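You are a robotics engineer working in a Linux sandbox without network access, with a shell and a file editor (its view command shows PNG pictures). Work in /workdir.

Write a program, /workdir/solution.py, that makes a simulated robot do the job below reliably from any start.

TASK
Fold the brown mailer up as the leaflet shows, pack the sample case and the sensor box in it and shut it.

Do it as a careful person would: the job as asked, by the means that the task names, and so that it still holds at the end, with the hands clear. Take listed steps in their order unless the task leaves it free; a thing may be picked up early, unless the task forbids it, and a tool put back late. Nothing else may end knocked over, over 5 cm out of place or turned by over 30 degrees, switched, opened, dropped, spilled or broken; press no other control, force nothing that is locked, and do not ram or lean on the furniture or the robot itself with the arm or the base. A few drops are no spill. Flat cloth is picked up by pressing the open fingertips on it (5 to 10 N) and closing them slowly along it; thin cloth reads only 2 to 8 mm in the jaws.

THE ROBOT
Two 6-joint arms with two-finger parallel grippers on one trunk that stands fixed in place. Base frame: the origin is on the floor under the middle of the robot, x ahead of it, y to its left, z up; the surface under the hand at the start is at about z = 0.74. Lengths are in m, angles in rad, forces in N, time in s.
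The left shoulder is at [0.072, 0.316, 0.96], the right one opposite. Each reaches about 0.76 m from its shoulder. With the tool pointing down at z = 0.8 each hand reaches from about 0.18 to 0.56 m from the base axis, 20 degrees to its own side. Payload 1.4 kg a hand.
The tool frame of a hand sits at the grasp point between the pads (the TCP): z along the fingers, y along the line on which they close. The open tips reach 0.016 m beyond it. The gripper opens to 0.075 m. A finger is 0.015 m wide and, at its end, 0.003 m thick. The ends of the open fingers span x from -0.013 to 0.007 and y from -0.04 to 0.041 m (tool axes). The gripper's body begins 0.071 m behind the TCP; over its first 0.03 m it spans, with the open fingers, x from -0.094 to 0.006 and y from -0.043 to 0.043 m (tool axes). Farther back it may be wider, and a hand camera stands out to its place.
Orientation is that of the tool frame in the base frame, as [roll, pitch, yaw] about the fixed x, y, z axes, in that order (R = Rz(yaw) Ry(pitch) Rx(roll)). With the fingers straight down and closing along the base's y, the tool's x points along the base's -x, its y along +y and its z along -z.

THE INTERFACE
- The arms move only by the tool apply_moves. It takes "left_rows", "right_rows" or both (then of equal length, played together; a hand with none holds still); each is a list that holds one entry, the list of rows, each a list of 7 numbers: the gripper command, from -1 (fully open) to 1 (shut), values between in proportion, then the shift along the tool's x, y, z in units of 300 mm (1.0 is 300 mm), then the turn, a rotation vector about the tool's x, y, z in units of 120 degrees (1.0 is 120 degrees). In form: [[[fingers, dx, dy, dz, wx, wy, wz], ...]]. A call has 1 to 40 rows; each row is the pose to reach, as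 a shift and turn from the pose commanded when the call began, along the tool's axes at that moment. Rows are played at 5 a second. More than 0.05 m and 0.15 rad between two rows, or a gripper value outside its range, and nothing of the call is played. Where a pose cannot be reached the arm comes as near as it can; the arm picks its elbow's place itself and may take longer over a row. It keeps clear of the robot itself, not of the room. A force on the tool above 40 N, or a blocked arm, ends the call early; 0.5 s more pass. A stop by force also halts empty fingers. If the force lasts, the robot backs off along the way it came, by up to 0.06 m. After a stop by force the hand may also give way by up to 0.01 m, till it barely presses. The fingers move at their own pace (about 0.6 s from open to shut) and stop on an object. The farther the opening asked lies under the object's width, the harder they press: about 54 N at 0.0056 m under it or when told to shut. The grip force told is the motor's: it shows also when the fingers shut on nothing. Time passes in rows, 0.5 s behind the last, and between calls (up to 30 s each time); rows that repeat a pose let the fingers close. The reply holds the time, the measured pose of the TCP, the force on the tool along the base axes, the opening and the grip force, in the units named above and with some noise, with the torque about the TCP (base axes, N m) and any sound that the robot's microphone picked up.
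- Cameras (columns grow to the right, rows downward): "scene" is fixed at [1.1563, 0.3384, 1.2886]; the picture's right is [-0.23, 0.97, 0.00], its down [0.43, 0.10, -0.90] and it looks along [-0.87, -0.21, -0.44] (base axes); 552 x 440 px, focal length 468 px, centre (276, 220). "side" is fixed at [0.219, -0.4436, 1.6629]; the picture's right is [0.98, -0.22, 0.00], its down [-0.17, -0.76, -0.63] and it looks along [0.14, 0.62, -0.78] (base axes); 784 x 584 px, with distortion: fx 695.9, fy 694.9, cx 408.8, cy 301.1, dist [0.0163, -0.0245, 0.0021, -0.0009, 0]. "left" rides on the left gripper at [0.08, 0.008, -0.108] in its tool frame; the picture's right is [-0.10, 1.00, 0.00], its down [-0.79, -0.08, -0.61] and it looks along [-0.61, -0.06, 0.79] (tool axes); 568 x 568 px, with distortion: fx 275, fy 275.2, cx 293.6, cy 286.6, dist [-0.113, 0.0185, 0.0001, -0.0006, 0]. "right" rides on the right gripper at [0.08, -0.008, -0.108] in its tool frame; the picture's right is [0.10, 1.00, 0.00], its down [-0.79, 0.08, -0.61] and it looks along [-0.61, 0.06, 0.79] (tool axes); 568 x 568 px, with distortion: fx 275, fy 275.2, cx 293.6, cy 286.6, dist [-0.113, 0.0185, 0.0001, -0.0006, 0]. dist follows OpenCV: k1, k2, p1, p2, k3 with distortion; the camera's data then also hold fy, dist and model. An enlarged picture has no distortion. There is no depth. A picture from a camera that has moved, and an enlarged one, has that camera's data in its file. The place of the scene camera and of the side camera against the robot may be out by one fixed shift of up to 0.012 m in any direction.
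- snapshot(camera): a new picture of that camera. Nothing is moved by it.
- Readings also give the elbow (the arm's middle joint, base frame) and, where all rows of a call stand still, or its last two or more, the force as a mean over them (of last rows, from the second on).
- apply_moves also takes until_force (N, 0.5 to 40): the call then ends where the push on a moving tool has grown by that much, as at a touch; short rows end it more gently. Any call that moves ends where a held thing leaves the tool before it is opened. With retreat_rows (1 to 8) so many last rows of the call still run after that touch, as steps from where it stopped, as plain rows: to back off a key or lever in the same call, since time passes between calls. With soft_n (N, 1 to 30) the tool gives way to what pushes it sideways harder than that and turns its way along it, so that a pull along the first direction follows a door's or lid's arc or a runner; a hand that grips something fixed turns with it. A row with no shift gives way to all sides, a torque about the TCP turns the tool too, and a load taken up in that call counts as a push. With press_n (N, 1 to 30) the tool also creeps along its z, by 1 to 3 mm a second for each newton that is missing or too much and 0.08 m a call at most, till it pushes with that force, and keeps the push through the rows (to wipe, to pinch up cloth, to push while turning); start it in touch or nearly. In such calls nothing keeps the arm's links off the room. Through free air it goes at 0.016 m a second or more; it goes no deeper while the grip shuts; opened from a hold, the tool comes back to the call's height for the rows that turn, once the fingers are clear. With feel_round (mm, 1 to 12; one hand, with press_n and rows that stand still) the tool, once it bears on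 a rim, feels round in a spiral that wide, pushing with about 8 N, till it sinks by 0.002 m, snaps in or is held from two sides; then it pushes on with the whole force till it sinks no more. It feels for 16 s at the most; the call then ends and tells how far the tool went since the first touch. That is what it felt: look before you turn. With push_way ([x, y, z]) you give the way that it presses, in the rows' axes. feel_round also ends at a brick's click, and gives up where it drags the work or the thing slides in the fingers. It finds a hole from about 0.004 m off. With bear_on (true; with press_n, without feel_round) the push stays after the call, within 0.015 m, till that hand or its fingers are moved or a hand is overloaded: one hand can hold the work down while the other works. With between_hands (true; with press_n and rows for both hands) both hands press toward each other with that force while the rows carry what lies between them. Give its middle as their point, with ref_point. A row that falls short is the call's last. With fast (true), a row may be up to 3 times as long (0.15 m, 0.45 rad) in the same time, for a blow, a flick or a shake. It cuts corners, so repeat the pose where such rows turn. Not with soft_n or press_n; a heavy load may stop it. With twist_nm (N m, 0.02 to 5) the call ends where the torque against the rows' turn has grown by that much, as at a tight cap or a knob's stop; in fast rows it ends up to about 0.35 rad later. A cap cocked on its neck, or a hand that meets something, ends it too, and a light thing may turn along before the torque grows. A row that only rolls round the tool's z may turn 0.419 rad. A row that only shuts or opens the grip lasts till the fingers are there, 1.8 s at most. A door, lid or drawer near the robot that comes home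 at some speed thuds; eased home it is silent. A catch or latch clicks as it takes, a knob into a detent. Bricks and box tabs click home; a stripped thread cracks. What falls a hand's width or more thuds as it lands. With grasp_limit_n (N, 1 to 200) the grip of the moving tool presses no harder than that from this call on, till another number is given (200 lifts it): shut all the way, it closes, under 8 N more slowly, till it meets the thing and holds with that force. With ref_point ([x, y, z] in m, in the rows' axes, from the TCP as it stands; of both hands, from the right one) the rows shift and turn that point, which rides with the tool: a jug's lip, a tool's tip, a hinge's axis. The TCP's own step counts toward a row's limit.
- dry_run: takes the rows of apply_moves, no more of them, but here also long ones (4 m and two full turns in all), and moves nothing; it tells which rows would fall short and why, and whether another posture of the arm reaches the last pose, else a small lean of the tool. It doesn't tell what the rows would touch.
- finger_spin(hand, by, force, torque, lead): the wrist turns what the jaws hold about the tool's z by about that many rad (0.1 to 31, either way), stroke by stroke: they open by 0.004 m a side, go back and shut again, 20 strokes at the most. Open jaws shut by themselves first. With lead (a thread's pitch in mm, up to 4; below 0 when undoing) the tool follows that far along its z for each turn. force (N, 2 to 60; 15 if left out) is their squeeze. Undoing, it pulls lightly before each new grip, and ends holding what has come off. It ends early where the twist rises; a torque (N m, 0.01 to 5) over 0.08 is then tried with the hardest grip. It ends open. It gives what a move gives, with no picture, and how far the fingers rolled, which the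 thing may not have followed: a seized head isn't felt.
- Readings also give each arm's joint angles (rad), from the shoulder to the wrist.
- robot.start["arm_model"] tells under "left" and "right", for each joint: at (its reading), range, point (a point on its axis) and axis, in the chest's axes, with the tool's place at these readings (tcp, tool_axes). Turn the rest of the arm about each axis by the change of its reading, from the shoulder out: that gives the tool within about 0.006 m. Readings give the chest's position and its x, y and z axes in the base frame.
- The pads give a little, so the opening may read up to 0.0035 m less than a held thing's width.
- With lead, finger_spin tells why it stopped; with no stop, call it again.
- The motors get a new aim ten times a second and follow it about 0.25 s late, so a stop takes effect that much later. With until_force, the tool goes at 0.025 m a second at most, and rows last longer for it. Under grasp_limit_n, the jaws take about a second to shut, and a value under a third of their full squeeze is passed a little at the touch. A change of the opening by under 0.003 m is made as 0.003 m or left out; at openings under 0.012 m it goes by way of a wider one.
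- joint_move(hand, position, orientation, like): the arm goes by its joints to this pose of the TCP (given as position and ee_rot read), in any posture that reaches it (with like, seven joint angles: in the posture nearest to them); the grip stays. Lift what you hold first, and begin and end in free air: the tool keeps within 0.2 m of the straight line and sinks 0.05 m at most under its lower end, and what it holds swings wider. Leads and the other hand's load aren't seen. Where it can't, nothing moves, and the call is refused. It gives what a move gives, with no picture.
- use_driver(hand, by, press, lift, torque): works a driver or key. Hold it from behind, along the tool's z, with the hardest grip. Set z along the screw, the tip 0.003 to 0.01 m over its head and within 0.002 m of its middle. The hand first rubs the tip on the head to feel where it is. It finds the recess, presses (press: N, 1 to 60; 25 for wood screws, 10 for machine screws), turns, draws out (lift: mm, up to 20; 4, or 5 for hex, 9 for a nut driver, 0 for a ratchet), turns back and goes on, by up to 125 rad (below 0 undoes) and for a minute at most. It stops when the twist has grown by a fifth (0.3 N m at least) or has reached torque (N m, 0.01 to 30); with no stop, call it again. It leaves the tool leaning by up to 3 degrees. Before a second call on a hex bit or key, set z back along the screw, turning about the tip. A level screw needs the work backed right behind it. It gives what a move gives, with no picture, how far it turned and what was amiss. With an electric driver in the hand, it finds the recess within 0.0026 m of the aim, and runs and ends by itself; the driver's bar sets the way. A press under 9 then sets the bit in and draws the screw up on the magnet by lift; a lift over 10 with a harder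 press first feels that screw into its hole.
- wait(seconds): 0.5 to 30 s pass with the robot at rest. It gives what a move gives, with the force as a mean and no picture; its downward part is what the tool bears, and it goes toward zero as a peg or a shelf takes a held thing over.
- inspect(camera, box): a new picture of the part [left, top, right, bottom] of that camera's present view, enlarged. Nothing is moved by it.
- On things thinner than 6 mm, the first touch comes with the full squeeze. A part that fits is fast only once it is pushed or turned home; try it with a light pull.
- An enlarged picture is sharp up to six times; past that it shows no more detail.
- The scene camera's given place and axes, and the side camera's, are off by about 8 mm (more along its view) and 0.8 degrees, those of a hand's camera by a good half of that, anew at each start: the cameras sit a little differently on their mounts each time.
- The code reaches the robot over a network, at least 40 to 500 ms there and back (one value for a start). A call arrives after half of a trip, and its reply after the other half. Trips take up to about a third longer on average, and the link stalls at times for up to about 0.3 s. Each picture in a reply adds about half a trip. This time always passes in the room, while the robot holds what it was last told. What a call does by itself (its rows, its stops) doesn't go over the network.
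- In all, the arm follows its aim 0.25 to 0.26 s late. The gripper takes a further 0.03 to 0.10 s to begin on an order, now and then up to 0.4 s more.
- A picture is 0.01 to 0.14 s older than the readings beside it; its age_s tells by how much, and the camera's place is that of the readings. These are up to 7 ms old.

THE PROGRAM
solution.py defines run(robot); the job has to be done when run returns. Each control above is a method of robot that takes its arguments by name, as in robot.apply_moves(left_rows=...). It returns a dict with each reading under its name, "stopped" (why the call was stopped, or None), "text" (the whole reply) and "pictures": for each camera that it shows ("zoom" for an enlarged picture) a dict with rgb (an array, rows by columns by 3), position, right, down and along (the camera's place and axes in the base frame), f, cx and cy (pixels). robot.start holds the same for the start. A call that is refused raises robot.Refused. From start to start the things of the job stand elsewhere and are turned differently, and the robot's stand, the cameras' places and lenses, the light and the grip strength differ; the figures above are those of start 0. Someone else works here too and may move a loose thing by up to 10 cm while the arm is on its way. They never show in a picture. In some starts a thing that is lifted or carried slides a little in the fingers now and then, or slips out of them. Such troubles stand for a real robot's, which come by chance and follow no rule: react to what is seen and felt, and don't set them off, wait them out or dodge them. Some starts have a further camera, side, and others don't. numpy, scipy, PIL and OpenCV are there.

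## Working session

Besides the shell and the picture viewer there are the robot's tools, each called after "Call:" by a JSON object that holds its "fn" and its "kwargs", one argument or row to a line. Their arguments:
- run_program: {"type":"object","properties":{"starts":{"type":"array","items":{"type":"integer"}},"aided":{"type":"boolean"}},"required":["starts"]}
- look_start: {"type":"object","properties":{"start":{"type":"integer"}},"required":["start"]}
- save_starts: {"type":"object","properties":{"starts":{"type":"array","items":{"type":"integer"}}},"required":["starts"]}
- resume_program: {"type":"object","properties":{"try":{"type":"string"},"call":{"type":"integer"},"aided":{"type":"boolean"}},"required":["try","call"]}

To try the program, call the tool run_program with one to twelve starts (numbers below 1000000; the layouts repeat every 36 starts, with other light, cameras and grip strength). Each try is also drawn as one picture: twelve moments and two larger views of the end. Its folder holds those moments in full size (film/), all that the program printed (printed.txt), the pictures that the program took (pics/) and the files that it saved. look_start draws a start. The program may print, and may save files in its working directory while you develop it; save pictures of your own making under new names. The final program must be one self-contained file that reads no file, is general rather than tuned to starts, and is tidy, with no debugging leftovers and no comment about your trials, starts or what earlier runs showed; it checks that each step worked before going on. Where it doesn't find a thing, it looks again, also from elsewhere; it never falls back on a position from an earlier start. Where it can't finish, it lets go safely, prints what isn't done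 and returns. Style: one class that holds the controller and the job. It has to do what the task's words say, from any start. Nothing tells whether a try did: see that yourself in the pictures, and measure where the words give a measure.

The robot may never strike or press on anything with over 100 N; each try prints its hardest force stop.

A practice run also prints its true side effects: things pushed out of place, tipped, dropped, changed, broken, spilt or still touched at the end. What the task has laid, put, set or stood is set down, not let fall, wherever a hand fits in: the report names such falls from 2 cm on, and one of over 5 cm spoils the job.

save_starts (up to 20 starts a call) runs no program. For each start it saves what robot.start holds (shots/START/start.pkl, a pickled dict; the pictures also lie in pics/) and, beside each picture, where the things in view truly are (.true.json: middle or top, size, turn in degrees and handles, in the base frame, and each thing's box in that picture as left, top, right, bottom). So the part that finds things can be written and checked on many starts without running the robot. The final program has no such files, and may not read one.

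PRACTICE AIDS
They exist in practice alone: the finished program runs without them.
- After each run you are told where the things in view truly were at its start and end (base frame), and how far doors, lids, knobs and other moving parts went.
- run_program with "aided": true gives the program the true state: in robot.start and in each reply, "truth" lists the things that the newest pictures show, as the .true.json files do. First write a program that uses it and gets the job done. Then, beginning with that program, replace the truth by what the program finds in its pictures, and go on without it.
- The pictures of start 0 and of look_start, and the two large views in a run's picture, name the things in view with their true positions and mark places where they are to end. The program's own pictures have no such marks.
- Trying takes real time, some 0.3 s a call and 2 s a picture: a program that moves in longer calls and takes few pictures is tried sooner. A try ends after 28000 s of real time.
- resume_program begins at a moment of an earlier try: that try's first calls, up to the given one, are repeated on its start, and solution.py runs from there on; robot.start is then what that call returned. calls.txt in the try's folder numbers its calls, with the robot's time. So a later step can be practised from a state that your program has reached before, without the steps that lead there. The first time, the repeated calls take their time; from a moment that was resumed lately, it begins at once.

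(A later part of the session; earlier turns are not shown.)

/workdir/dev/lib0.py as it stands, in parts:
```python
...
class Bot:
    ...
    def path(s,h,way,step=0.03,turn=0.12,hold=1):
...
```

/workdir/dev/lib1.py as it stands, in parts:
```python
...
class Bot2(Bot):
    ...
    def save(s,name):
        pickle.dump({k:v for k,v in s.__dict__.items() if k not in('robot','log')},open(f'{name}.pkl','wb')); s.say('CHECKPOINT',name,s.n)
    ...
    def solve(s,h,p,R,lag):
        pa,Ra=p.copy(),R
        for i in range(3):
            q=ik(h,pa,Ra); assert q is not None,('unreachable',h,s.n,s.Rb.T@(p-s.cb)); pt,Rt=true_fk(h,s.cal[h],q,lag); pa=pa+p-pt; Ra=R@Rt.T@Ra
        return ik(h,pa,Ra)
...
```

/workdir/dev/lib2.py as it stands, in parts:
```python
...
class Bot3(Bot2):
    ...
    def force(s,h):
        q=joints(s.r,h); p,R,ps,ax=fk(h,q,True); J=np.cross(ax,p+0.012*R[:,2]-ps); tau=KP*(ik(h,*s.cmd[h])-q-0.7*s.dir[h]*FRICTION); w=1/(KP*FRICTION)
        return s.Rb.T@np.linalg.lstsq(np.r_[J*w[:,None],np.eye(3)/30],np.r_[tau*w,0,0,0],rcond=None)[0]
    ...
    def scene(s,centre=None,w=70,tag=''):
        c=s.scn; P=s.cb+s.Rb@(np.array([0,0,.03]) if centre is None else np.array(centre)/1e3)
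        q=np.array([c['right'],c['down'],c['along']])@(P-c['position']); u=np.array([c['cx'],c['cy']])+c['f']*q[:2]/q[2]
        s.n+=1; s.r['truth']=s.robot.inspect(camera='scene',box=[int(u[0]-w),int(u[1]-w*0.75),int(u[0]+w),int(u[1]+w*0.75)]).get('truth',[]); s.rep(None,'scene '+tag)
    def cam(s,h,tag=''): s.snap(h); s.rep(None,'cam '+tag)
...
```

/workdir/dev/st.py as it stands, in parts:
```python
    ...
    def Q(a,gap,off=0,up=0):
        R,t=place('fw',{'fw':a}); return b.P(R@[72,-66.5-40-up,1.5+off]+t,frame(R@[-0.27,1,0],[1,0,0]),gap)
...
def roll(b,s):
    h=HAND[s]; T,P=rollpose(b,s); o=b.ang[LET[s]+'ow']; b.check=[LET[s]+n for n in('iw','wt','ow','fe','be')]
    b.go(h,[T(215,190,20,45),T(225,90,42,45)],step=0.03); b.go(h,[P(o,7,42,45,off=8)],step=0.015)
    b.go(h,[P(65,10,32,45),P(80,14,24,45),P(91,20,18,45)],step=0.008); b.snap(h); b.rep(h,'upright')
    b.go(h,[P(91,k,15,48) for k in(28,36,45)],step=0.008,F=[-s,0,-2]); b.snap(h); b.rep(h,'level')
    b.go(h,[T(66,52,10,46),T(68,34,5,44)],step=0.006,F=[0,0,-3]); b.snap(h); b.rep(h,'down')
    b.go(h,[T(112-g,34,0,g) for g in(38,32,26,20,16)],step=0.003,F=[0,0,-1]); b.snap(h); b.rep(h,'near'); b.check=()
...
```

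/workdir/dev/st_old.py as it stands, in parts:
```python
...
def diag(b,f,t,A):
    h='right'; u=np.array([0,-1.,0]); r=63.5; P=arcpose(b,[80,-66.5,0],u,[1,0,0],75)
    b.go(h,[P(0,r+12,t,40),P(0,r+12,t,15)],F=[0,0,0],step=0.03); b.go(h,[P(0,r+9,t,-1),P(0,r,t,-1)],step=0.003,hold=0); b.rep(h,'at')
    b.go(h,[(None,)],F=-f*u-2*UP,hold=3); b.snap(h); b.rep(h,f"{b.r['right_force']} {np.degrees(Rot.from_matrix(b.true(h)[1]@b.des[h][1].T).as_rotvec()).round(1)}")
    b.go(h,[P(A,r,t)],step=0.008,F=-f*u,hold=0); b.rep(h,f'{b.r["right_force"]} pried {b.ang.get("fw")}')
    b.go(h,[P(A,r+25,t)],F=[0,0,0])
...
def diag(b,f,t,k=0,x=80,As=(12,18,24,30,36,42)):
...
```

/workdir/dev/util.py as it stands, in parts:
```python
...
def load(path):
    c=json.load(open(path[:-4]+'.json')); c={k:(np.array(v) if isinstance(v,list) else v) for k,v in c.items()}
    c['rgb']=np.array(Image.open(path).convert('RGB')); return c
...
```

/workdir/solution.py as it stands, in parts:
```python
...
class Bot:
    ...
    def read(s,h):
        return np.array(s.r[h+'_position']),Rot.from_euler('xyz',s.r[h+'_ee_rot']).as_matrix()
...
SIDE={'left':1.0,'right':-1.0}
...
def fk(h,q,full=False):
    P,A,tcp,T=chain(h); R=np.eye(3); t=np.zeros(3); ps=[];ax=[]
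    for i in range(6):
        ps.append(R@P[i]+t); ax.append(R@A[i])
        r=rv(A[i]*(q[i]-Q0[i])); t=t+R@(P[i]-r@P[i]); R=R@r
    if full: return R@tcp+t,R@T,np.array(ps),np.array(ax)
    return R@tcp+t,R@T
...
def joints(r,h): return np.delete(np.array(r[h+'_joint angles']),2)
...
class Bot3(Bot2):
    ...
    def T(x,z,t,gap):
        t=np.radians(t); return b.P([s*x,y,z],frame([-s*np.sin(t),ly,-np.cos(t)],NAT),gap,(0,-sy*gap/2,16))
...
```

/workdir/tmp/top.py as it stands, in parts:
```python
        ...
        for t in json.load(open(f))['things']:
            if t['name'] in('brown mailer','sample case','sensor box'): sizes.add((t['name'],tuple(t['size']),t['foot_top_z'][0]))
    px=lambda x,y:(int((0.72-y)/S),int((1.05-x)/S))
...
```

View /workdir/tmp/a.png

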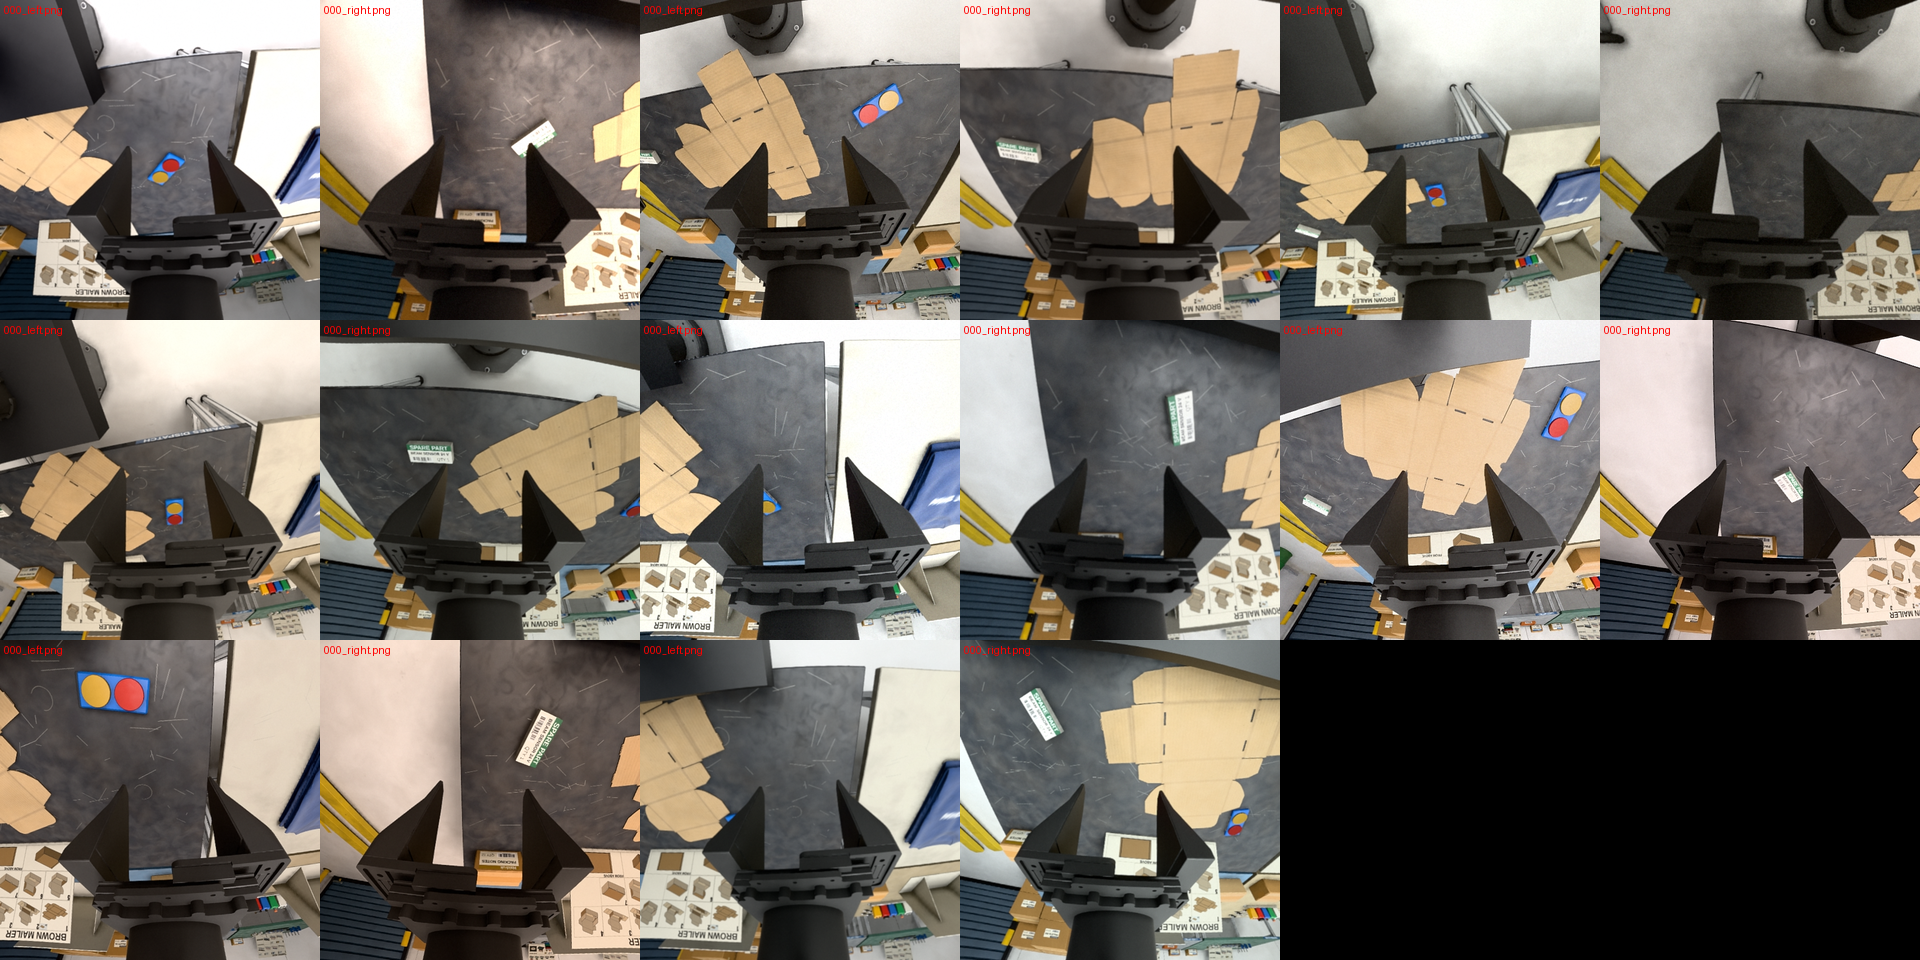

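```bash
cd /workdir; sed -n '/^def run/,$p' runs/005_start14/solution.py | head -30; head -24 runs/035_start14/log.txt; python3 - <<'P'
import glob,pickle,numpy as np
for f in('lib0','kin0','util'): exec(open(f'dev/{f}.py').read())
for h in('left','right'):
    A=[]
    for f in sorted(glob.glob(f'runs/0[345]*_start14/pics/*_{h}.png'))[::9]:
        im=load(f)['rgb'].astype(float); p=im[520:560,230:340].reshape(-1,3).mean(0); A.append([p[1],np.log(p[0]/p[1]),np.log(p[2]/p[1])])
    print(h,np.array(A).T.round(2))
for h in SIDE:
    A=[];B=[]
    for n in range(36):
        r=pickle.load(open(f'shots/{n}/start.pkl','rb')); c=r['pictures'][h]; p,R=fk(h,joints(r,h)); A.append(R.T@np.array([c['right'],c['down'],c['along']]).T); B.append(R.T@(np.array(c['position'])-p)*1e3)
    M=Rot.from_matrix(A).mean(); print(h,M.as_matrix().round(4),M.as_rotvec(),np.mean(B,0),np.std(B,0))
for n in(9,14,30):
    c=pickle.load(open(f'tmp/calb{n}.pkl','rb'))
    for h in c: x=c[h]; print(n,h,np.degrees(x[:6]).round(1),x[6:12].round(4),np.degrees(x[12:18]).round(2),(x[18:21]*1e3).round(1),np.degrees(x[21:24]).round(1),(x[24:31]*1e3).round(1),np.degrees(x[31:]).round(1))
P
```

```text
def run(robot):
    b=Bot(robot); log=[]
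    T={t['name']:t for t in robot.start['truth']}; m=T['brown mailer']; c=np.array(m['centre']); 
    side=robot.start['pictures']['side']
    def px(P):
        q=np.array([side['right'],side['down'],side['along']])@(P-side['position']); return np.array([side['cx'],side['cy']])+side['f']*q[:2]/q[2]
    if abs(m['yaw']+94)<0.1 and abs(c[0]-0.429)<0.001:
        p=np.array([0.42,-0.03,0.92]); 
        for which in 'yx':
            al=unit(p+[0,0.02,0.02]-side['position']); z=np.array([0.2,-0.79,-0.57]); z=unit(z-al*(z@al))
            R=frame(z,np.cross(-al,z)) if which=='y' else frame(z,al)
            if margin(ik('left',p,R))<0: R=frame(z,-R[:,0])
            print(ik('left',p,R))
            for g in(-1,1):
                b.go(left=[(p,R,g)],hold=4); b.show('left')
                for d,w in((0.07,130),(0.02,65)):
                    u=px(p-d*R[:,2]-0.02*R[:,0]*(d>0.05))
                    r=robot.inspect(camera='side',box=[int(u[0]-w),int(u[1]-w*0.75),int(u[0]+w),int(u[1]+w*0.75)])
                    log.append(('g','left',b.cmd['left'],b.r,r['pictures']['zoom']))
        b.go(left=[([0.3,0.45,0.98],DOWN,-1)])
    rng=np.random.default_rng(1)
    for h in SIDE:
        o='left' if h=='right' else 'right'
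        b.go(**{o:[([0.22,0.5*SIDE[o],0.98],DOWN,-1)]})
        n=0
        while n<14:
            p=np.array([rng.uniform(0.25,0.55),rng.uniform(-0.1,0.3)*SIDE[h]+c[1]*0.5,rng.uniform(0.80,0.93)])
            R=rv(np.r_[rng.normal(size=2)*0.35,0])@Rz(rng.uniform(-2.2,1.2)*SIDE[h])@DOWN
            if margin(ik(h,p,R))<0.1 or R[2,2]>-0.75: continue
            cam=p+R@[0.08,0,-0.108]; al=R@[-0.61,0,0.79]
== clear(b)
3 grasp r err [ 1 -2 -1] F [-0.2 -0.1 -0.1] gap 44.0 box [366.  78.] -94.0 
10 grasp l err [ 2 -1 -1] F [-0.7 -0.2 -1.9] gap 56.1  
CHECKPOINT clear 14
== drag(b)
18 see    
19   box [384.  32.] -92.0 
20   box [391.   6.] -90.0 
21   box [392.   1.] -90.0 
23 see   box [392.  -1.] -90.0 
CHECKPOINT drag 23
== ears(b,1)
32 pried r err [ 1 -2 -6] F [-5.6 -0.4 -0.6]  rbe=25
33 rel r err [-2 -5 -4] F [ 0.7  0.1 -0.2]  rbe=7
34 swept r err [ 5 -1 -1] F [-0.9  0.2  0.3]  rbe=130
35 rel r err [-4 -2  0] F [ 0.8 -0.2  0.6]  rbe=67
40 pried r err [ 0 -3 -1] F [-4.6  0.7  0.6]  rfe=34
41 rel r err [-3 -1  1] F [0.8 0.4 0.2]  rfe=12
42 swept r err [ 3 -2 -2] F [-1.6  0.4 -1.5]  rfe=133
43 rel r err [-1  2  2] F [-0.2 -0.4 -1.4]  rfe=68
CHECKPOINT ears1 46
== ears(b,-1)
55 pried l err [-1 -1 -3] F [ 5.6 -0.3 -0.8]  lbe=30
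56 rel l err [ 2 -3 -2] F [-0.6  0.   0.6]  lbe=9
left [[ 65.5   57.74  47.95  71.79  84.37 146.28]
 [  0.13   0.15   0.22   0.12   0.11   0.07]
 [ -0.12  -0.13  -0.25  -0.1   -0.09  -0.06]]
right [[19.94 33.3  66.17 31.19 30.22 51.25 40.87 62.28 83.18 17.4  17.57 16.82 20.74 23.11 15.73]
 [ 0.39  0.28  0.19  0.27  0.3   0.21  0.24  0.18  0.18  0.46  0.46  0.45  0.42  0.36  0.46]
 [-0.32 -0.23 -0.13 -0.22 -0.24 -0.15 -0.17 -0.12 -0.12 -0.53 -0.58 -0.54 -0.49 -0.37 -0.45]]
left [[-0.0977 -0.7872 -0.609 ]
 [ 0.9952 -0.0771 -0.06  ]
 [ 0.0003 -0.6119  0.7909]] [-0.496  -0.5475  1.6018] [  79.7027    7.8205 -107.0839] [0.2279 0.2674 0.2231]
right [[ 0.0973 -0.7873 -0.6089]
 [ 0.9953  0.0771  0.0593]
 [ 0.0002 -0.6118  0.791 ]] [-0.533  -0.4837  1.4156] [  79.8605   -7.8746 -107.4779] [0.3422 0.3591 0.2435]
9 left [-0.3  1.8 -0.2 -0.3 -1.7  1.2] [ 0.     -0.0001  0.0003  0.0111  0.0051 -0.    ] [0.19 0.06 0.05 0.04 0.14 0.09] [2.4 3.3 3. ] [ 0.1 -1.4  0. ] [-3.9 -1.3 -0.8 -0.  -4.9  2.7  3.3] [-0.4  0.3  0. ]
9 right [-0.2  0.5 -0.3  1.4 -0.7  4.9] [-0.      0.0006 -0.0004  0.0099  0.0045  0.    ] [0.19 0.08 0.02 0.1  0.09 0.13] [ 6.7 -1.8 -8.8] [ 0.1 -1.2 -0. ] [-2.6 -1.9 -3.3  0.9 -3.6 -0.1  2.8] [ 0.3 -0.1  0.3]
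14 left [-0.1  0.5 -0.2  2.8 -1.4  0.6] [-0.      0.0007  0.0003  0.0084  0.0063  0.    ] [0.24 0.12 0.08 0.05 0.2  0.13] [14.4  1.9 -8.1] [-0.1 -1.3  0. ] [-4.2 -2.3 -4.9 -0.3  1.6 -1.1 -1.4] [-0.3 -0.2 -0.1]
14 right [0.6 0.4 0.  1.2 1.6 2.3] [ 0.      0.0005  0.0008  0.0109  0.0066 -0.    ] [0.15 0.09 0.04 0.06 0.16 0.14] [ 7.3  0.9 -7.2] [ 0.1 -1.3  0.1] [-2.7 -0.5 -5.7 -1.   2.2 -2.5 -1. ] [-0.5  0.3 -0.1]
30 left [ 0.5  1.3  0.3 -1.5  1.7 -2. ] [ 0.      0.0003 -0.0005  0.0097  0.0063 -0.    ] [0.18 0.08 0.06 0.1  0.16 0.08] [-4.  -6.2 -1.5] [-0.  -1.6 -0.1] [-2.6 -0.8 -4.4  2.9  1.8 -1.7  2.1] [-0.1 -0.1  0.2]
30 right [-0.2  1.  -0.7  3.6 -0.8 -0.9] [0.     0.0003 0.0004 0.0099 0.006  0.    ] [0.18 0.07 0.01 0.13 0.09 0.14] [ 16.3   1.5 -11.2] [ 0.  -1.3 -0. ] [-1.8 -4.  -5.3  0.3  7.   3.2 -0. ] [ 0.1 -0.5 -0.2]
```

```bash
mkdir -p /workdir/src; cd /workdir; cat > src/a_base.py <<'P'
"""Fold the brown mailer, pack the sample case and the sensor box in it, and shut it.

Lengths are in mm and z counts from the table top. Hinge angles, yaws and leans are in degrees.
The mailer's frame lies in the middle of its floor, x to the right and y toward the lid.
A side s is +1 for the right hand or the mailer's right half, and -1 for the left.
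"""
import itertools

import cv2
import numpy as np

RIGHT, LEFT = 1, -1
SIDES = (RIGHT, LEFT)
NAME = {RIGHT: 'right', LEFT: 'left'}
TABLE = 740.0
X, Y, Z = np.eye(3)


# ---------------------------------------------------------------- poses

def unit(v):
    v = np.asarray(v, float)
    return v / np.linalg.norm(v, axis=-1, keepdims=True)


def spin(vector):
    """Rotation matrix of a rotation vector (rad)."""
    return cv2.Rodrigues(np.asarray(vector, float))[0]


def about(axis, degrees):
    return spin(np.radians(degrees) * np.asarray(axis, float))


def spin_of(R):
    """Rotation vector (rad) of a rotation matrix."""
    v = np.array([R[2, 1] - R[1, 2], R[0, 2] - R[2, 0], R[1, 0] - R[0, 1]]) / 2
    return v if np.trace(R) > 2.999999 else cv2.Rodrigues(np.ascontiguousarray(R))[0].ravel()


def pose(R=np.eye(3), p=(0, 0, 0)):
    T = np.eye(4)
    T[:3, :3], T[:3, 3] = R, p
    return T


def planar(x, y, yaw, z=0):
    return pose(about(Z, yaw), (x, y, z))


def carried(T, points):
    return np.asarray(points, float) @ T[:3, :3].T + T[:3, 3]


def between(A, B):
    """Shift and rotation vector from pose A to pose B, in A's axes."""
    return np.r_[A[:3, :3].T @ (B[:3, 3] - A[:3, 3]), spin_of(A[:3, :3].T @ B[:3, :3])]


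def stepped(T, step):
    return T @ pose(spin(step[3:]), step[:3])


def frame(z, x):
    """Tool axes with the fingers along z and the camera's side as near to x as can be."""
    z = unit(z)
    x = unit(np.asarray(x, float) - z * (z @ x))
    return np.column_stack([x, np.cross(z, x), z])


def lean(camera, to_x=0, to_y=0):
    """Tool axes for fingers that point down, with the wrist leaning toward +x and +y."""
    return frame(-np.r_[np.tan(np.radians([to_x, to_y])), 1], camera)


def polar(degrees):
    return np.array([np.cos(np.radians(degrees)), np.sin(np.radians(degrees))])


def wrapped(degrees, period=360):
    return (degrees + period / 2) % period - period / 2


# ---------------------------------------------------------------- the arms

JOINT_LOW = np.array([-2.583, -1.536, 0.035, -1.536, 0.035, -2.059])
JOINT_HIGH = np.array([3.019, 2.059, 3.054, 1.536, 3.107, 2.059])
JOINT_ZERO = np.array([0, 0, np.pi / 2, 0, np.pi / 2, 0])
JOINT_POINTS = np.array([[0, 0, 0], [20, 0, 0], [20, 0, 264], [265, 0, 324], [339, 0, 324], [339, 0, 324]])
SHOULDER = {s: np.array([60, -300 * s, 960 - TABLE]) for s in SIDES}
STIFFNESS = np.array([80, 80, 80, 10, 10, 10.0])
FRICTION = np.radians([0.28, 1.25, 0.85, 0.7, 0.75, 0.68])
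OPEN = 75.0
TIP = np.array([0, 0, 16.0])
MOUNT = {s: pose(spin([-0.5145 - 0.0185 * s, -0.5156 + 0.0319 * s, 1.5087 - 0.0931 * s]), [79.8, -7.85 * s, -107.3])
         for s in SIDES}

# What the motors do not read, as mean and spread: joint offsets, sag per N m, backlash, shift and
# turn of the shoulder, link lengths, shift and turn of the camera on its mount.
FLAW_MEAN = np.r_[0, 0.015, 0, 0.02, 0, 0, 0, 0.0003, 0.0002, 0.01, 0.006, 0,
                  np.radians([0.19, 0.08, 0.05, 0.08, 0.15, 0.12]), 5, 0, -4, 0, -0.023, 0, -2, -1, -3, 0, np.zeros(6)]
FLAW_SPREAD = np.r_[0.012, 0.015, 0.015, 0.035, 0.03, 0.045, 1e-5, 6e-4, 6e-4, 0.002, 0.002, 1e-5,
                    [7e-4] * 6, [7] * 3, [0.005] * 3, [2.5] * 4, [3.2] * 3, [0.006] * 3]


def forward(s, q):
    """Tool pose, and the point and axis of each joint, at joint angles q."""
    T, points, axes = pose(p=SHOULDER[s]), [], []
    for point, axis, angle in zip(JOINT_POINTS, (s * Z, Y, Y, Y, -s * Z, s * X), q - JOINT_ZERO):
        points.append(carried(T, point))
        axes.append(T[:3, :3] @ axis)
        R = spin(axis * angle)
        T = T @ pose(R, point - R @ point)
    return T @ pose(np.column_stack([-Z, Y, X]), [505.3, 0, 280]), np.array(points), np.array(axes)


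def inverse(s, T):
    """Joint angles for a tool pose, limits unheeded; beyond its reach the arm comes out straight."""
    wrist = carried(T, [-44, 0, -166.3]) - SHOULDER[s]
    azimuth = np.arctan2(wrist[1], wrist[0])
    R = spin(-azimuth * Z) @ T[:3, :3]
    swing, pitch = np.arcsin(np.clip(R[1, 2], -1, 1)), np.arctan2(-R[2, 2], R[0, 2])
    out, up = np.hypot(*wrist[:2]) - 20 - 74 * np.cos(pitch), wrist[2] + 74 * np.sin(pitch)
    span = np.hypot(out, up)
    upper = np.arctan2(out, up) - np.arccos(np.clip((264 ** 2 + span ** 2 - 245 ** 2 - 60 ** 2) / (528 * span), -1, 1))
    fore = np.arctan2(264 * np.cos(upper) - up, out - 264 * np.sin(upper)) + np.arctan2(60, 245)
    x = (spin(pitch * Y) @ spin(swing * Z)).T @ R[:, 0]
    return np.array([s * azimuth, upper, fore - upper + np.pi / 2, pitch - fore, np.pi / 2 - s * swing,
                     s * np.arctan2(x[1], -x[2])])


def leeway(q):
    """Distance (rad) of the joint angles from their limits, and of the elbow from straight."""
    return min((q - JOINT_LOW).min(), (JOINT_HIGH - q).min(), (q[2] - 0.4) / 2)


def torques(points, axes, at, force):
    return np.cross(axes, at - points) @ force / 1000


def actual(s, flaws, q, heading, push):
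    """Where the tool truly is when the motors read q, last went along `heading` and push with a force."""
    T, points, axes = forward(s, q)
    masses = np.array([1.47, 0.98, 0.46, 0.35, 0.6])
    centres = np.array([points[1:3].mean(0), points[2:4].mean(0), points[4], points[4], carried(T, [-44, 0, -100])])
    levers = np.cross(axes[:, None], centres - points[:, None])[..., 2] * np.triu(np.ones((6, 6)))[:, 1:]
    load = -9.81e-3 * levers @ masses - torques(points, axes, T[:3, 3], push)
    T, points, axes = forward(s, q + flaws[:6] + flaws[6:12] * load - flaws[12:18] * heading)
    T[:3, 3] += flaws[24:28] @ np.vstack([unit(np.diff(points[1:5], axis=0)), axes[1]]) - SHOULDER[s]
    return pose(spin(flaws[21:24]), SHOULDER[s] + flaws[18:21]) @ T


HAND_BALLS = np.array([*np.linspace([-44, 0, -100, 29], [-44, 0, -180, 30], 5), [-86, 0, -98, 16],
                       *[[x, y, -76, 15] for x in (-84, -58, -32, -7) for y in (-30, -10, 10, 30)],
                       *np.linspace([0, 0, -124, 6], [64, 0, -124, 6], 5), [84, 0, -122, 18]])
FINGER_BALLS = np.array([[0, 1.5, 13, 3.5], [-4, 2, 4, 5], [-1, 4, -10, 7], [-18, 4, -10, 7], [-3, 7, -28, 9],
                         [-20, 7, -28, 9], [-37, 7, -28, 9], [-6, 12, -53, 13], [-30, 12, -53, 13],
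                         [-55, 12, -53, 13], [-84, 12, -60, 13]])
LINK_BALLS, WRIST_BALLS = 15, 20


def balls(s, q, gap):
    """The arm as balls (x, y, z, radius), from the shoulder to the fingers."""
    T, (_, shoulder, elbow, wrist, swivel, _), (_, pin, *_) = forward(s, q)
    ahead, neck = spin(pin * np.arctan2(60, 245)) @ unit(wrist - elbow), unit(swivel - wrist)
    over, out = np.cross(ahead, pin), np.cross(neck, pin)
    arm = [*np.linspace(np.r_[shoulder, 40], np.r_[elbow, 35], 7), np.r_[elbow + 18 * pin, 40],
           np.r_[elbow - 18 * pin, 40], np.r_[elbow + 55 * over + 40 * ahead, 42],
           *np.linspace(np.r_[elbow + 60 * over + 80 * ahead, 30], np.r_[wrist - 40 * ahead, 30], 5),
           np.r_[wrist + 8 * pin, 37], np.r_[wrist - 8 * pin, 37], np.r_[wrist + 20 * neck + 50 * out, 30],
           np.r_[swivel + 55 * out, 34], np.r_[swivel + 80 * out, 34]]
    finger = FINGER_BALLS + [0, gap / 2, 0, 0]
    hand = np.vstack([HAND_BALLS, finger, finger * [1, -1, 1, 1]])
    return np.vstack([arm, np.c_[carried(T, hand[:, :3]), hand[:, 3]]])


def apart(A, B):
    return np.linalg.norm(A[:, None, :3] - B[:, :3], axis=2) - A[:, 3:] - B[:, 3]


def from_body(s, arm):
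    """Room between an arm's wrist and hand and the robot's beam and its own upper arm."""
    outer = arm[LINK_BALLS:]
    d = np.c_[outer[:, 0] - 160, abs(outer[:, 1]) - 450, abs(outer[:, 2] + TABLE - 835) - 42]
    beam = np.linalg.norm(np.maximum(d, 0), axis=1) + np.minimum(d.max(1), 0) - outer[:, 3]
    own = np.vstack([arm[:5], np.r_[SHOULDER[s] - 70 * Z, 50], np.r_[SHOULDER[s] - 30 * Z, 50]])
    return min(beam.min(), apart(own, arm[WRIST_BALLS:]).min())


def from_arm(A, B):
    """Room between two arms; the links must keep farther off than the hands."""
    room = apart(A, B)
    room[:LINK_BALLS] -= 30
    room[LINK_BALLS:, :LINK_BALLS] -= 30
    return room.min()


# ---------------------------------------------------------------- the mailer and its contents

def blank():
    """The panels as (parent, point on the hinge, direction away from it, outline), lying flat."""
    def whole(half):
        return half + [(-x, y) for x, y in half[::-1] if x]

    panels = {
        'floor': (None, (0, 0), (0, 1), whole([(108.3, -66.5), (108.3, 66.5)])),
        'front': ('floor', (0, -66.5), (0, -1), whole([(105, -66.5), (105, -130), (10, -130), (7.2, -122.5),
                                                       (0, -119.5)])),
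        'back': ('floor', (0, 66.5), (0, 1), whole([(105, 66.5), (105, 131.4)])),
        'lid': ('back', (0, 131.4), (0, 1), whole([(97, 131.4), (97, 261.3)])),
        'flap': ('lid', (0, 261.3), (0, 1), whole([(92.3, 261.3), (92.3, 299), (90.5, 308), (84, 316), (72, 319.5)]))}
    ear = [(105, 69), (163, 69.5), (167, 73.5), (167, 112), (141.5, 126), (105, 127.5)]
    inner = [(180, 63.3), (242, 60.3), (242, 47), (245, 46), (245, 24), (242, 23)]
    for s in SIDES:
        for name, parent, hinge, outline in (
                ('front ear', 'front', 105, [(x, -y) for x, y in ear]), ('back ear', 'back', 105, ear),
                ('outer', 'floor', 108.3, [(108.3, 67.3), (173.2, 67.3), (173.2, -67.3), (108.3, -67.3)]),
                ('ridge', ('outer', s), 173.2, [(173.2, 63.3), (180, 63.3), (180, -63.3), (173.2, -63.3)]),
                ('inner', ('ridge', s), 180, inner + [(x, -y) for x, y in inner[::-1]]),
                ('wing', 'lid', 97, [(97, 133), (117, 139.5), (135, 160), (152.5, 188), (152.5, 234.5), (97, 253.5)])):
            panels[name, s] = (parent, (s * hinge, 0), (s, 0), [(s * x, y) for x, y in outline])
    return panels


CARD = 3.0
PANELS = blank()
HINGES = list(PANELS)[1:]
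ITEMS = {'sample case': (120, 56, 15.0), 'sensor box': (100, 45, 20.0)}
BODIES = [*PANELS, *ITEMS]
# The scene is one vector: the mailer's x, y and yaw, its hinge angles, and each item's x, y, yaw and z.
SLOT = {'mailer': slice(0, 3), **{h: 3 + i for i, h in enumerate(HINGES)},
        **{item: slice(3 + len(HINGES) + 4 * i, 7 + len(HINGES) + 4 * i) for i, item in enumerate(ITEMS)}}
SCENE_SIZE = 3 + len(HINGES) + 4 * len(ITEMS)


def folded(name, angles):
    """Pose of a panel in the mailer's frame at the given hinge angles (flat where none is given)."""
    parent = PANELS[name][0]
    return np.eye(4) if parent is None else folded(parent, angles) @ hinged(name, angles.get(name, 0))


def hinged(name, angle):
    _, (x, y), (u, v), _ = PANELS[name]
    R, pivot = about((v, -u, 0), angle), np.array([x, y, CARD / 2])
    return pose(R, pivot - R @ pivot)


def placed(scene):
    """Poses of all bodies in the base frame."""
    poses = {'floor': planar(*scene[:3])}
    for name in HINGES:
        poses[name] = poses[PANELS[name][0]] @ hinged(name, scene[SLOT[name]])
    return np.array([*poses.values(), *[planar(*scene[SLOT[item]]) for item in ITEMS]])


def solids():
    """Each body as a convex set of planes, and points along its edges (body, point, way, shift to the other face)."""
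    planes, edges = np.tile([0, 0, 1, -1e3], (len(BODIES), 14, 1)), []

    def trace(body, corners, z, across):
        for a, b in zip(corners[:-1], corners[1:]):
            n = int(round(np.linalg.norm(b - a) / 5))
            edges.extend([body, *(a + (b - a) * (k + 0.5) / n), z, *unit(b - a), 0, across] for k in range(n))

    for body, name in enumerate(BODIES):
        if name in ITEMS:
            outline, height = np.array([[1, 1], [-1, 1], [-1, -1], [1, -1]]) * ITEMS[name][:2] / 2, ITEMS[name][2]
        else:
            outline, height = np.array(PANELS[name][3], float), CARD
        hull = cv2.convexHull(outline.astype('f4'))[:, 0].astype(float)
        normals = unit((np.roll(hull, -1, 0) - hull) @ [[0, -1], [1, 0]])
        planes[body, :len(hull) + 2] = [[0, 0, -1, 0], [0, 0, 1, -height],
                                        *np.c_[normals, 0 * hull[:, 0], -(normals * hull).sum(1)]]
        for z in (0, height):
            trace(body, np.vstack([outline, outline[:1]]), z, height - 2 * z)
        if name in HINGES:
            _, point, away, _ = PANELS[name]
            trace(body, outline[abs((outline - point) @ away) < 0.1] + np.multiply(away, CARD / 2), CARD, -CARD)
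    return planes, np.array(edges)


PLANES, EDGES = solids()


def from_things(arm, poses):
    """Room between the balls of an arm and each body."""
    local = np.einsum('bij,bni->bnj', poses[:, :3, :3], arm[:, :3] - poses[:, None, :3, 3])
    d = local @ PLANES[..., :3].transpose(0, 2, 1) + PLANES[:, None, :, 3]
    faces, rim = d[..., :2].max(2), d[..., 2:].max(2)
    return (np.hypot(np.maximum(faces, 0), np.maximum(rim, 0)) - arm[:, 3]).min(1)


P
cat > src/b_see.py <<'P'
# ---------------------------------------------------------------- seeing

def project(picture, points):
    """Pixels of points given in the camera's frame; what lies behind or far aside falls outside the picture."""
    xy = points[..., :2] / np.maximum(points[..., 2:], 1e-3)
    x, y = xy[..., 0], xy[..., 1]
    k1, k2, p1, p2, _ = picture.get('dist', [0] * 5)
    r2 = np.minimum(x * x + y * y, 4)
    scale = 1 + r2 * (k1 + r2 * k2) + 2 * (p1 * y + p2 * x)
    return np.stack([picture['f'] * (x * scale + p2 * r2) + picture['cx'],
                     picture.get('fy', picture['f']) * (y * scale + p1 * r2) + picture['cy']], -1)


def pixels(picture, camera, points):
    return project(picture, (points - camera[:3, 3]) @ camera[:3, :3])


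def sample(image, uv, border=0):
    uv = np.clip(uv, -99, 9999).astype('f4').reshape(len(uv), -1, 2), uv.shape[:-1]
    values = cv2.remap(image, uv[0], None, cv2.INTER_LINEAR, borderValue=border)
    return values.reshape(uv[1] + image.shape[2:])


def develop(picture, camera, arms, grey):
    """Add to a picture what is read from it: colours, where it shows card, and where no arm hides the view."""
    picture['light'] = cv2.GaussianBlur(picture['rgb'].astype('f4'), (0, 0), 0.7) + 40
    smooth = cv2.GaussianBlur(picture['light'], (0, 0), 1.0)
    picture['tint'] = tint = np.log(smooth[..., [0, 1]] / smooth[..., [1, 2]]) - grey
    picture['card'] = np.clip((tint.sum(2) - 0.1) / 0.08, 0, 1) * (tint.min(2) > 0.02).astype('f4')
    clear = np.ones(tint.shape[:2], 'u1')
    ring = np.array([polar(a) for a in range(0, 360, 30)])
    for ball in arms:
        sight = (ball[:3] - camera[:3, 3]) @ camera[:3, :3]
        if sight[2] > ball[3] + 8:
            rim = sight + (ball[3] * 1.1 + 3.5) * ring @ frame(sight, X + 0.1 * Y)[:, :2].T
            cv2.fillConvexPoly(clear, np.clip(project(picture, rim), -2000, 2000).astype('i4'), 0)
    picture['clear'] = clear.astype('f4')


def cast(poses, eye, points):
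    """For rays from the eye through points: the share of the way to the first face hit, and that face's normal."""
    normals = PLANES[..., :3] @ poses[:, :3, :3].transpose(0, 2, 1)
    height = ((eye - poses[:, None, :3, 3]) * normals).sum(2) + PLANES[..., 3]
    rate = (normals.astype('f4') @ (points - eye).T.astype('f4')) + np.float32(1e-9)
    share = -height.astype('f4')[..., None] / rate
    enter = np.where(rate < 0, share, 0)
    first = enter.max(1)
    first[(first >= np.where(rate > 0, share, np.inf).min(1)) | (first <= 0)] = 99
    body, ray = first.argmin(0), np.arange(len(points))
    return first[body, ray], normals[body, enter[body, :, ray].argmax(1)], body


def edge_points(edges, poses, shift=0):
    T = poses[edges[:, 0].astype(int)]
    return np.einsum('nij,nj->ni', T[:, :3, :3], edges[:, 1:4] + shift) + T[:, :3, 3]


def visible(picture, camera, scene):
    """The edge points that should show: their rows, pixels, normals, weights, and on which side no card lies."""
    poses, eye = placed(scene), camera[:3, 3]
    points = edge_points(EDGES, poses)
    keep = sample(picture['clear'], pixels(picture, camera, points)) > 0.99
    edges, points = EDGES[keep], points[keep]
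    keep = (1 - cast(poses, eye, points)[0]) * np.linalg.norm(points - eye, axis=1) < 1.0
    edges, points = edges[keep], points[keep]
    uv = pixels(picture, camera, points)
    way, across = edge_points(edges, poses, edges[:, 4:7]) - points, edge_points(edges, poses, edges[:, 7:] * Z) - points
    along = pixels(picture, camera, points + way) - uv
    normal = unit(along + 1e-9) @ [[0, 1], [-1, 0]]
    aside = unit(np.cross(points - eye, way))
    aside *= 4 / ((pixels(picture, camera, points + aside) - uv) * normal).sum(1)[:, None]
    (near, face, body), (far, other, second) = cast(poses, eye, points - aside), cast(poses, eye, points + aside)
    differ = ((face * other).sum(1) < 0.93) | (abs(near - far) > 0.1) | ((body != second) & (abs(near - far) > 0.04))
    band = abs(((pixels(picture, camera, points + across) - uv) * normal).sum(1))
    keep = differ & (np.minimum(near, far) < 99) & ((((points - eye) * across).sum(1) > 0) | (band > 4))
    bare = ((far == 99) | (second >= len(PANELS))) * 1 - ((near == 99) | (body >= len(PANELS)))
    weight = np.minimum(np.linalg.norm(along, axis=1) / 1.5, 1.5)
    return edges[keep], uv[keep], normal[keep], weight[keep], bare[keep]


def steps_across(picture, edges, uv, normal, bare, reach):
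    """Strength and exact offset of the brightness steps along each edge point's normal."""
    offsets = np.arange(-reach - 5, reach + 6)
    line = uv[:, None] + offsets[:, None] * normal[:, None]
    along = (normal @ [[0, 2], [-2, 0]])[:, None]
    light = sum(sample(picture['light'], line + k * along, (40,) * 3) for k in (-1, 0, 1))
    card, clear = sample(picture['card'], line), sample(picture['clear'], line)
    step = np.linalg.norm((light[:, 2:] - light[:, :-2]) / (light[:, 2:] + light[:, :-2]), axis=2)
    before, here, after = step[:, 3:-5], step[:, 4:-4], step[:, 5:-3]
    strength = np.maximum(here - 0.02, 0) / (here + 0.04) * ((here >= before) & (here > after))
    strength *= np.minimum(clear[:, 2:-8], clear[:, 8:-2]) > 0.99
    low, high, bare = card[:, :-10], card[:, 10:], bare[:, None]
    inside, outside = np.where(bare > 0, low, high), np.where(bare > 0, high, low)
    fits = np.where(bare, np.maximum(inside, card[:, 5:-5]) * (1 - 0.6 * outside), 0.8 * np.maximum(low, high))
    strength *= np.where(edges[:, :1] < len(PANELS), fits, 1)
    exact = offsets[5:-5] + np.clip((before - after) / (2 * (before + after - 2 * here) - 1e-9), -0.5, 0.5)
    return strength.astype('f4'), exact.astype('f4')


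def align(slope, weight, strength, exact, starts, blurs):
    """Pull many starts onto the steps found, coarse to fine; slope is pixels per unit of spread."""
    reach, rows, size = strength.shape[1] // 2, np.arange(len(slope)), slope.shape[1]
    squares = (slope[:, :, None] * slope[:, None]).reshape(len(slope), -1).astype('f4')

    def blurred(table, blur):
        return cv2.GaussianBlur(table, (0, 1), blur, borderType=cv2.BORDER_CONSTANT) * blur * 2.507

    def cells(z):
        return rows, np.clip(np.rint(z @ slope.T).astype(int) + reach, 0, 2 * reach)

    z = starts
    for blur in blurs:
        mass = blurred(strength, blur) + 1e-6
        goal, trust = blurred(strength * exact, blur) / mass, weight[:, None] * mass / (mass + 0.3) / (1 + blur ** 2)
        for _ in range(2):
            at = cells(z)
            information = (trust[at].astype('f4') @ squares).reshape(-1, size, size) + np.eye(size)
            z = np.linalg.solve(information, ((trust[at] * goal[at]) @ slope)[..., None])[..., 0]
    return z, np.minimum(mass[cells(z)], 0.8), information


def fit(picture, camera, scene, doubt, start):
    """Fit the scene's edges to a picture.

    The unknowns are a step of the camera and a change of the scene, with covariance `doubt`.
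    Gives the change, its covariance, a score, and for each body how much of it showed and how well.
    """
    root, rng = np.linalg.cholesky(doubt), np.random.default_rng(0)
    z = np.linalg.solve(root, start)
    for tries, blurs in ((96, (6, 3, 1.5)), (32, (3, 1.5)), (1, (1.5, 1.1))):
        change = root @ z
        edges, uv, normal, weight, bare = visible(picture, stepped(camera, change[:6]), scene + change[6:])
        if len(edges) < 20:
            return start, doubt, -np.inf, np.zeros(len(BODIES)), np.zeros(len(BODIES))
        points, slope = edge_points(edges, placed(scene + change[6:])), []
        for k, nudge in enumerate(np.diag(np.sqrt(np.diag(doubt)) * 1e-2)):
            moved = edge_points(edges, placed(scene + (change + nudge)[6:])) if k >= 6 else points
            shifted = pixels(picture, stepped(camera, (change + nudge)[:6]), moved)
            slope.append(((shifted - uv) * normal).sum(1) / nudge[k])
        slope = np.transpose(slope) @ root
        reach = int(np.clip(3 * np.percentile(np.linalg.norm(slope, axis=1), 95), 10, 70)) if tries > 1 else 8
        strength, exact = steps_across(picture, edges, uv, normal, bare, reach)
        starts = rng.normal(size=(tries, len(z))) * np.linspace(0, 1.5, tries)[:, None]
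        if tries < 96:
            starts *= rng.random(starts.shape) < 0.15
        step, match, information = align(slope, weight, strength, exact, starts, blurs, z)
        score = (match - 0.25) @ weight - 0.5 * ((z + step) ** 2).sum(1)
        best = score.argmax()
        z = z + step[best]
    body = edges[:, 0].astype(int)
    shown = np.bincount(body, weight, len(BODIES))
    quality = np.bincount(body, weight * (match[0] > 0.25), len(BODIES)) / np.maximum(shown, 1e-6)
    return root @ z, root @ np.linalg.solve(information[0], root.T), score[0], shown, quality


P
python3 - <<'P'
import re
s=open('/workdir/src/b_see.py').read()
s=s.replace("def align(slope, weight, strength, exact, starts, blurs):","def align(slope, weight, strength, exact, starts, blurs, spent):")
s=s.replace("((trust[at] * goal[at]) @ slope)[..., None]","((trust[at] * goal[at]) @ slope - spent)[..., None]")
open('/workdir/src/b_see.py','w').write(s)
P
cat > dev/vis.py <<'P'
import json,glob,pickle,time,sys,os
os.environ.setdefault('OMP_NUM_THREADS','1')
from PIL import Image
np.set_printoptions(precision=2,suppress=True,linewidth=200)
def loadpic(path):
    c=json.load(open(path[:-4]+'.json')); c['rgb']=np.array(Image.open(path).convert('RGB')); return c
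def campose(c): return pose(np.array([c['right'],c['down'],c['along']]).T,np.array(c['position'])*1e3-[0,0,TABLE])
def overlay(pic,cam,scene,k=1,col=None):
    im=pic['rgb'].copy(); im[pic['clear']<0.5]=im[pic['clear']<0.5]//2+np.array([0,0,60],'u1'); im=cv2.resize(im,None,fx=k,fy=k,interpolation=cv2.INTER_CUBIC)
    e,uv,n,w,bare=visible(pic,cam,scene)
    for p,b in zip(uv,bare): cv2.circle(im,tuple(np.rint(((p+.5)*k-.5)*16).astype(int)),int(14*max(1,k*0.7)),(0,255,0) if b else (0,80,255),-1,cv2.LINE_AA,4)
    return im
def sheet(ims,cols,w=None,out='tmp/a.png'):
    if w: ims=[cv2.resize(i,(w,w*i.shape[0]//i.shape[1]),interpolation=cv2.INTER_AREA) for i in ims]
    ims=list(ims)+[ims[0]*0]*(-len(ims)%cols); Image.fromarray(np.vstack([np.hstack(ims[i:i+cols]) for i in range(0,len(ims),cols)])).save(out)
def hinge_name(n):
    n=n.replace('brown mailer ',''); s=1 if n.startswith('right') else -1
    for k,v in (('tuck flap','flap'),('wing',('wing',s)),('lid','lid'),('front ear',('front ear',s)),('back ear',('back ear',s)),('outer',('outer',s)),('top',('ridge',s)),('inner',('inner',s)),('front wall','front'),('back wall','back')):
        if k in n: return v
def truth_scene(things,scene=None):
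    sc=np.full(SCENE_SIZE,np.nan) if scene is None else scene.copy()
    for t in things:
        c=np.array(t.get('centre',[0,0,0]))*1e3
        if t['name']=='brown mailer': sc[:3]=c[0],c[1],t['yaw']
        elif t['name'] in ITEMS: sc[SLOT[t['name']]]=c[0],c[1],t['yaw'],t['foot_top_z'][0]*1e3-TABLE
        elif 'now' in t: sc[SLOT[hinge_name(t['name'])]]=t['now']
    return sc
P
cat > tmp/t1.py <<'P'
for f in('src/a_base','src/b_see','dev/vis'): exec(open(f+'.py').read())
L=pickle.load(open('tmp/layouts.pkl','rb')); print(len(EDGES)); ims=[]
for n,s in[(4,1),(4,-1),(12,1),(23,-1),(35,1),(26,-1),(0,1),(18,1)]:
    r=pickle.load(open(f'shots/{n}/start.pkl','rb')); pic=r['pictures'][NAME[s]]; Q={t:np.delete(r[NAME[t]+'_joint angles'],2) for t in SIDES}
    sc=truth_scene(L[n].values(),np.zeros(SCENE_SIZE)); cam=actual(s,FLAW_MEAN,Q[s],np.zeros(6),np.zeros(3))@MOUNT[s]
    assert abs(inverse(s,forward(s,Q[s])[0])-Q[s]).max()<1e-6
    f=pic['rgb'][::4,::4].reshape(-1,3).astype('f4')+40; grey=np.median(np.log(f[:,[0,1]]/f[:,[1,2]]),0)
    t=time.time(); A=balls(s,Q[s],75); A[:,:3]=carried(cam@np.linalg.inv(forward(s,Q[s])[0]@MOUNT[s]),A[:,:3]); develop(pic,cam,np.vstack([A,balls(-s,Q[-s],75)]),grey); t1=time.time()
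    d=np.diag(np.r_[8,8,8,.04,.04,.04,1,1,.3,[.1]*16,[1,1,1,.1]*2]**2)
    ch,cov,score,shown,q=fit(pic,cam,sc,d,np.zeros(len(d))); print(n,s,grey,ch[:3],np.degrees(ch[3:6]),round(score),shown.sum().round(),(q@shown/shown.sum()).round(2),q[-2:],'t %.2f %.2f'%(t1-t,time.time()-t1))
    ims.append(overlay(pic,stepped(cam,ch[:6]),sc+ch[6:]))
sheet(ims,4,490)
P
OMP_NUM_THREADS=1 python3 tmp/t1.py
```

```text
3286
4 1 [0.04 0.04] [0.37 2.98 5.69] [-0.12 -1.01  1.69] 65 170.0 0.92 [0.   0.98] t 0.02 0.13
4 -1 [0.03 0.03] [ 3.12  5.25 -4.63] [ 0.   -0.68 -0.8 ] 64 186.0 0.86 [0.62 0.87] t 0.02 0.13
12 1 [0.   0.03] [ 6.83  0.63 -4.46] [-0.87 -1.59  2.01] 57 169.0 0.86 [0.32 0.97] t 0.01 0.09
23 -1 [0.02 0.01] [ 7.88 -1.28  0.73] [ 0.5  -3.    1.75] 48 224.0 0.71 [0.77 0.96] t 0.01 0.10
35 1 [-0.03  0.01] [ 2.48 -2.15 -8.61] [ 0.08 -0.54 -2.27] 55 202.0 0.8 [0.55 1.  ] t 0.01 0.10
26 -1 [0.06 0.05] [-2.71  5.83 -1.77] [-0.74  1.26  1.9 ] 53 115.0 0.98 [1. 0.] t 0.01 0.06
0 1 [0.08 0.04] [-0.65  5.86 10.23] [-0.03  0.04 -0.79] 26 87.0 0.85 [0.   0.91] t 0.01 0.05
18 1 [-0.01 -0.01] [-6.95  2.38  3.29] [-0.76  2.41 -0.43] 33 123.0 0.73 [0.  0.8] t 0.01 0.06
```

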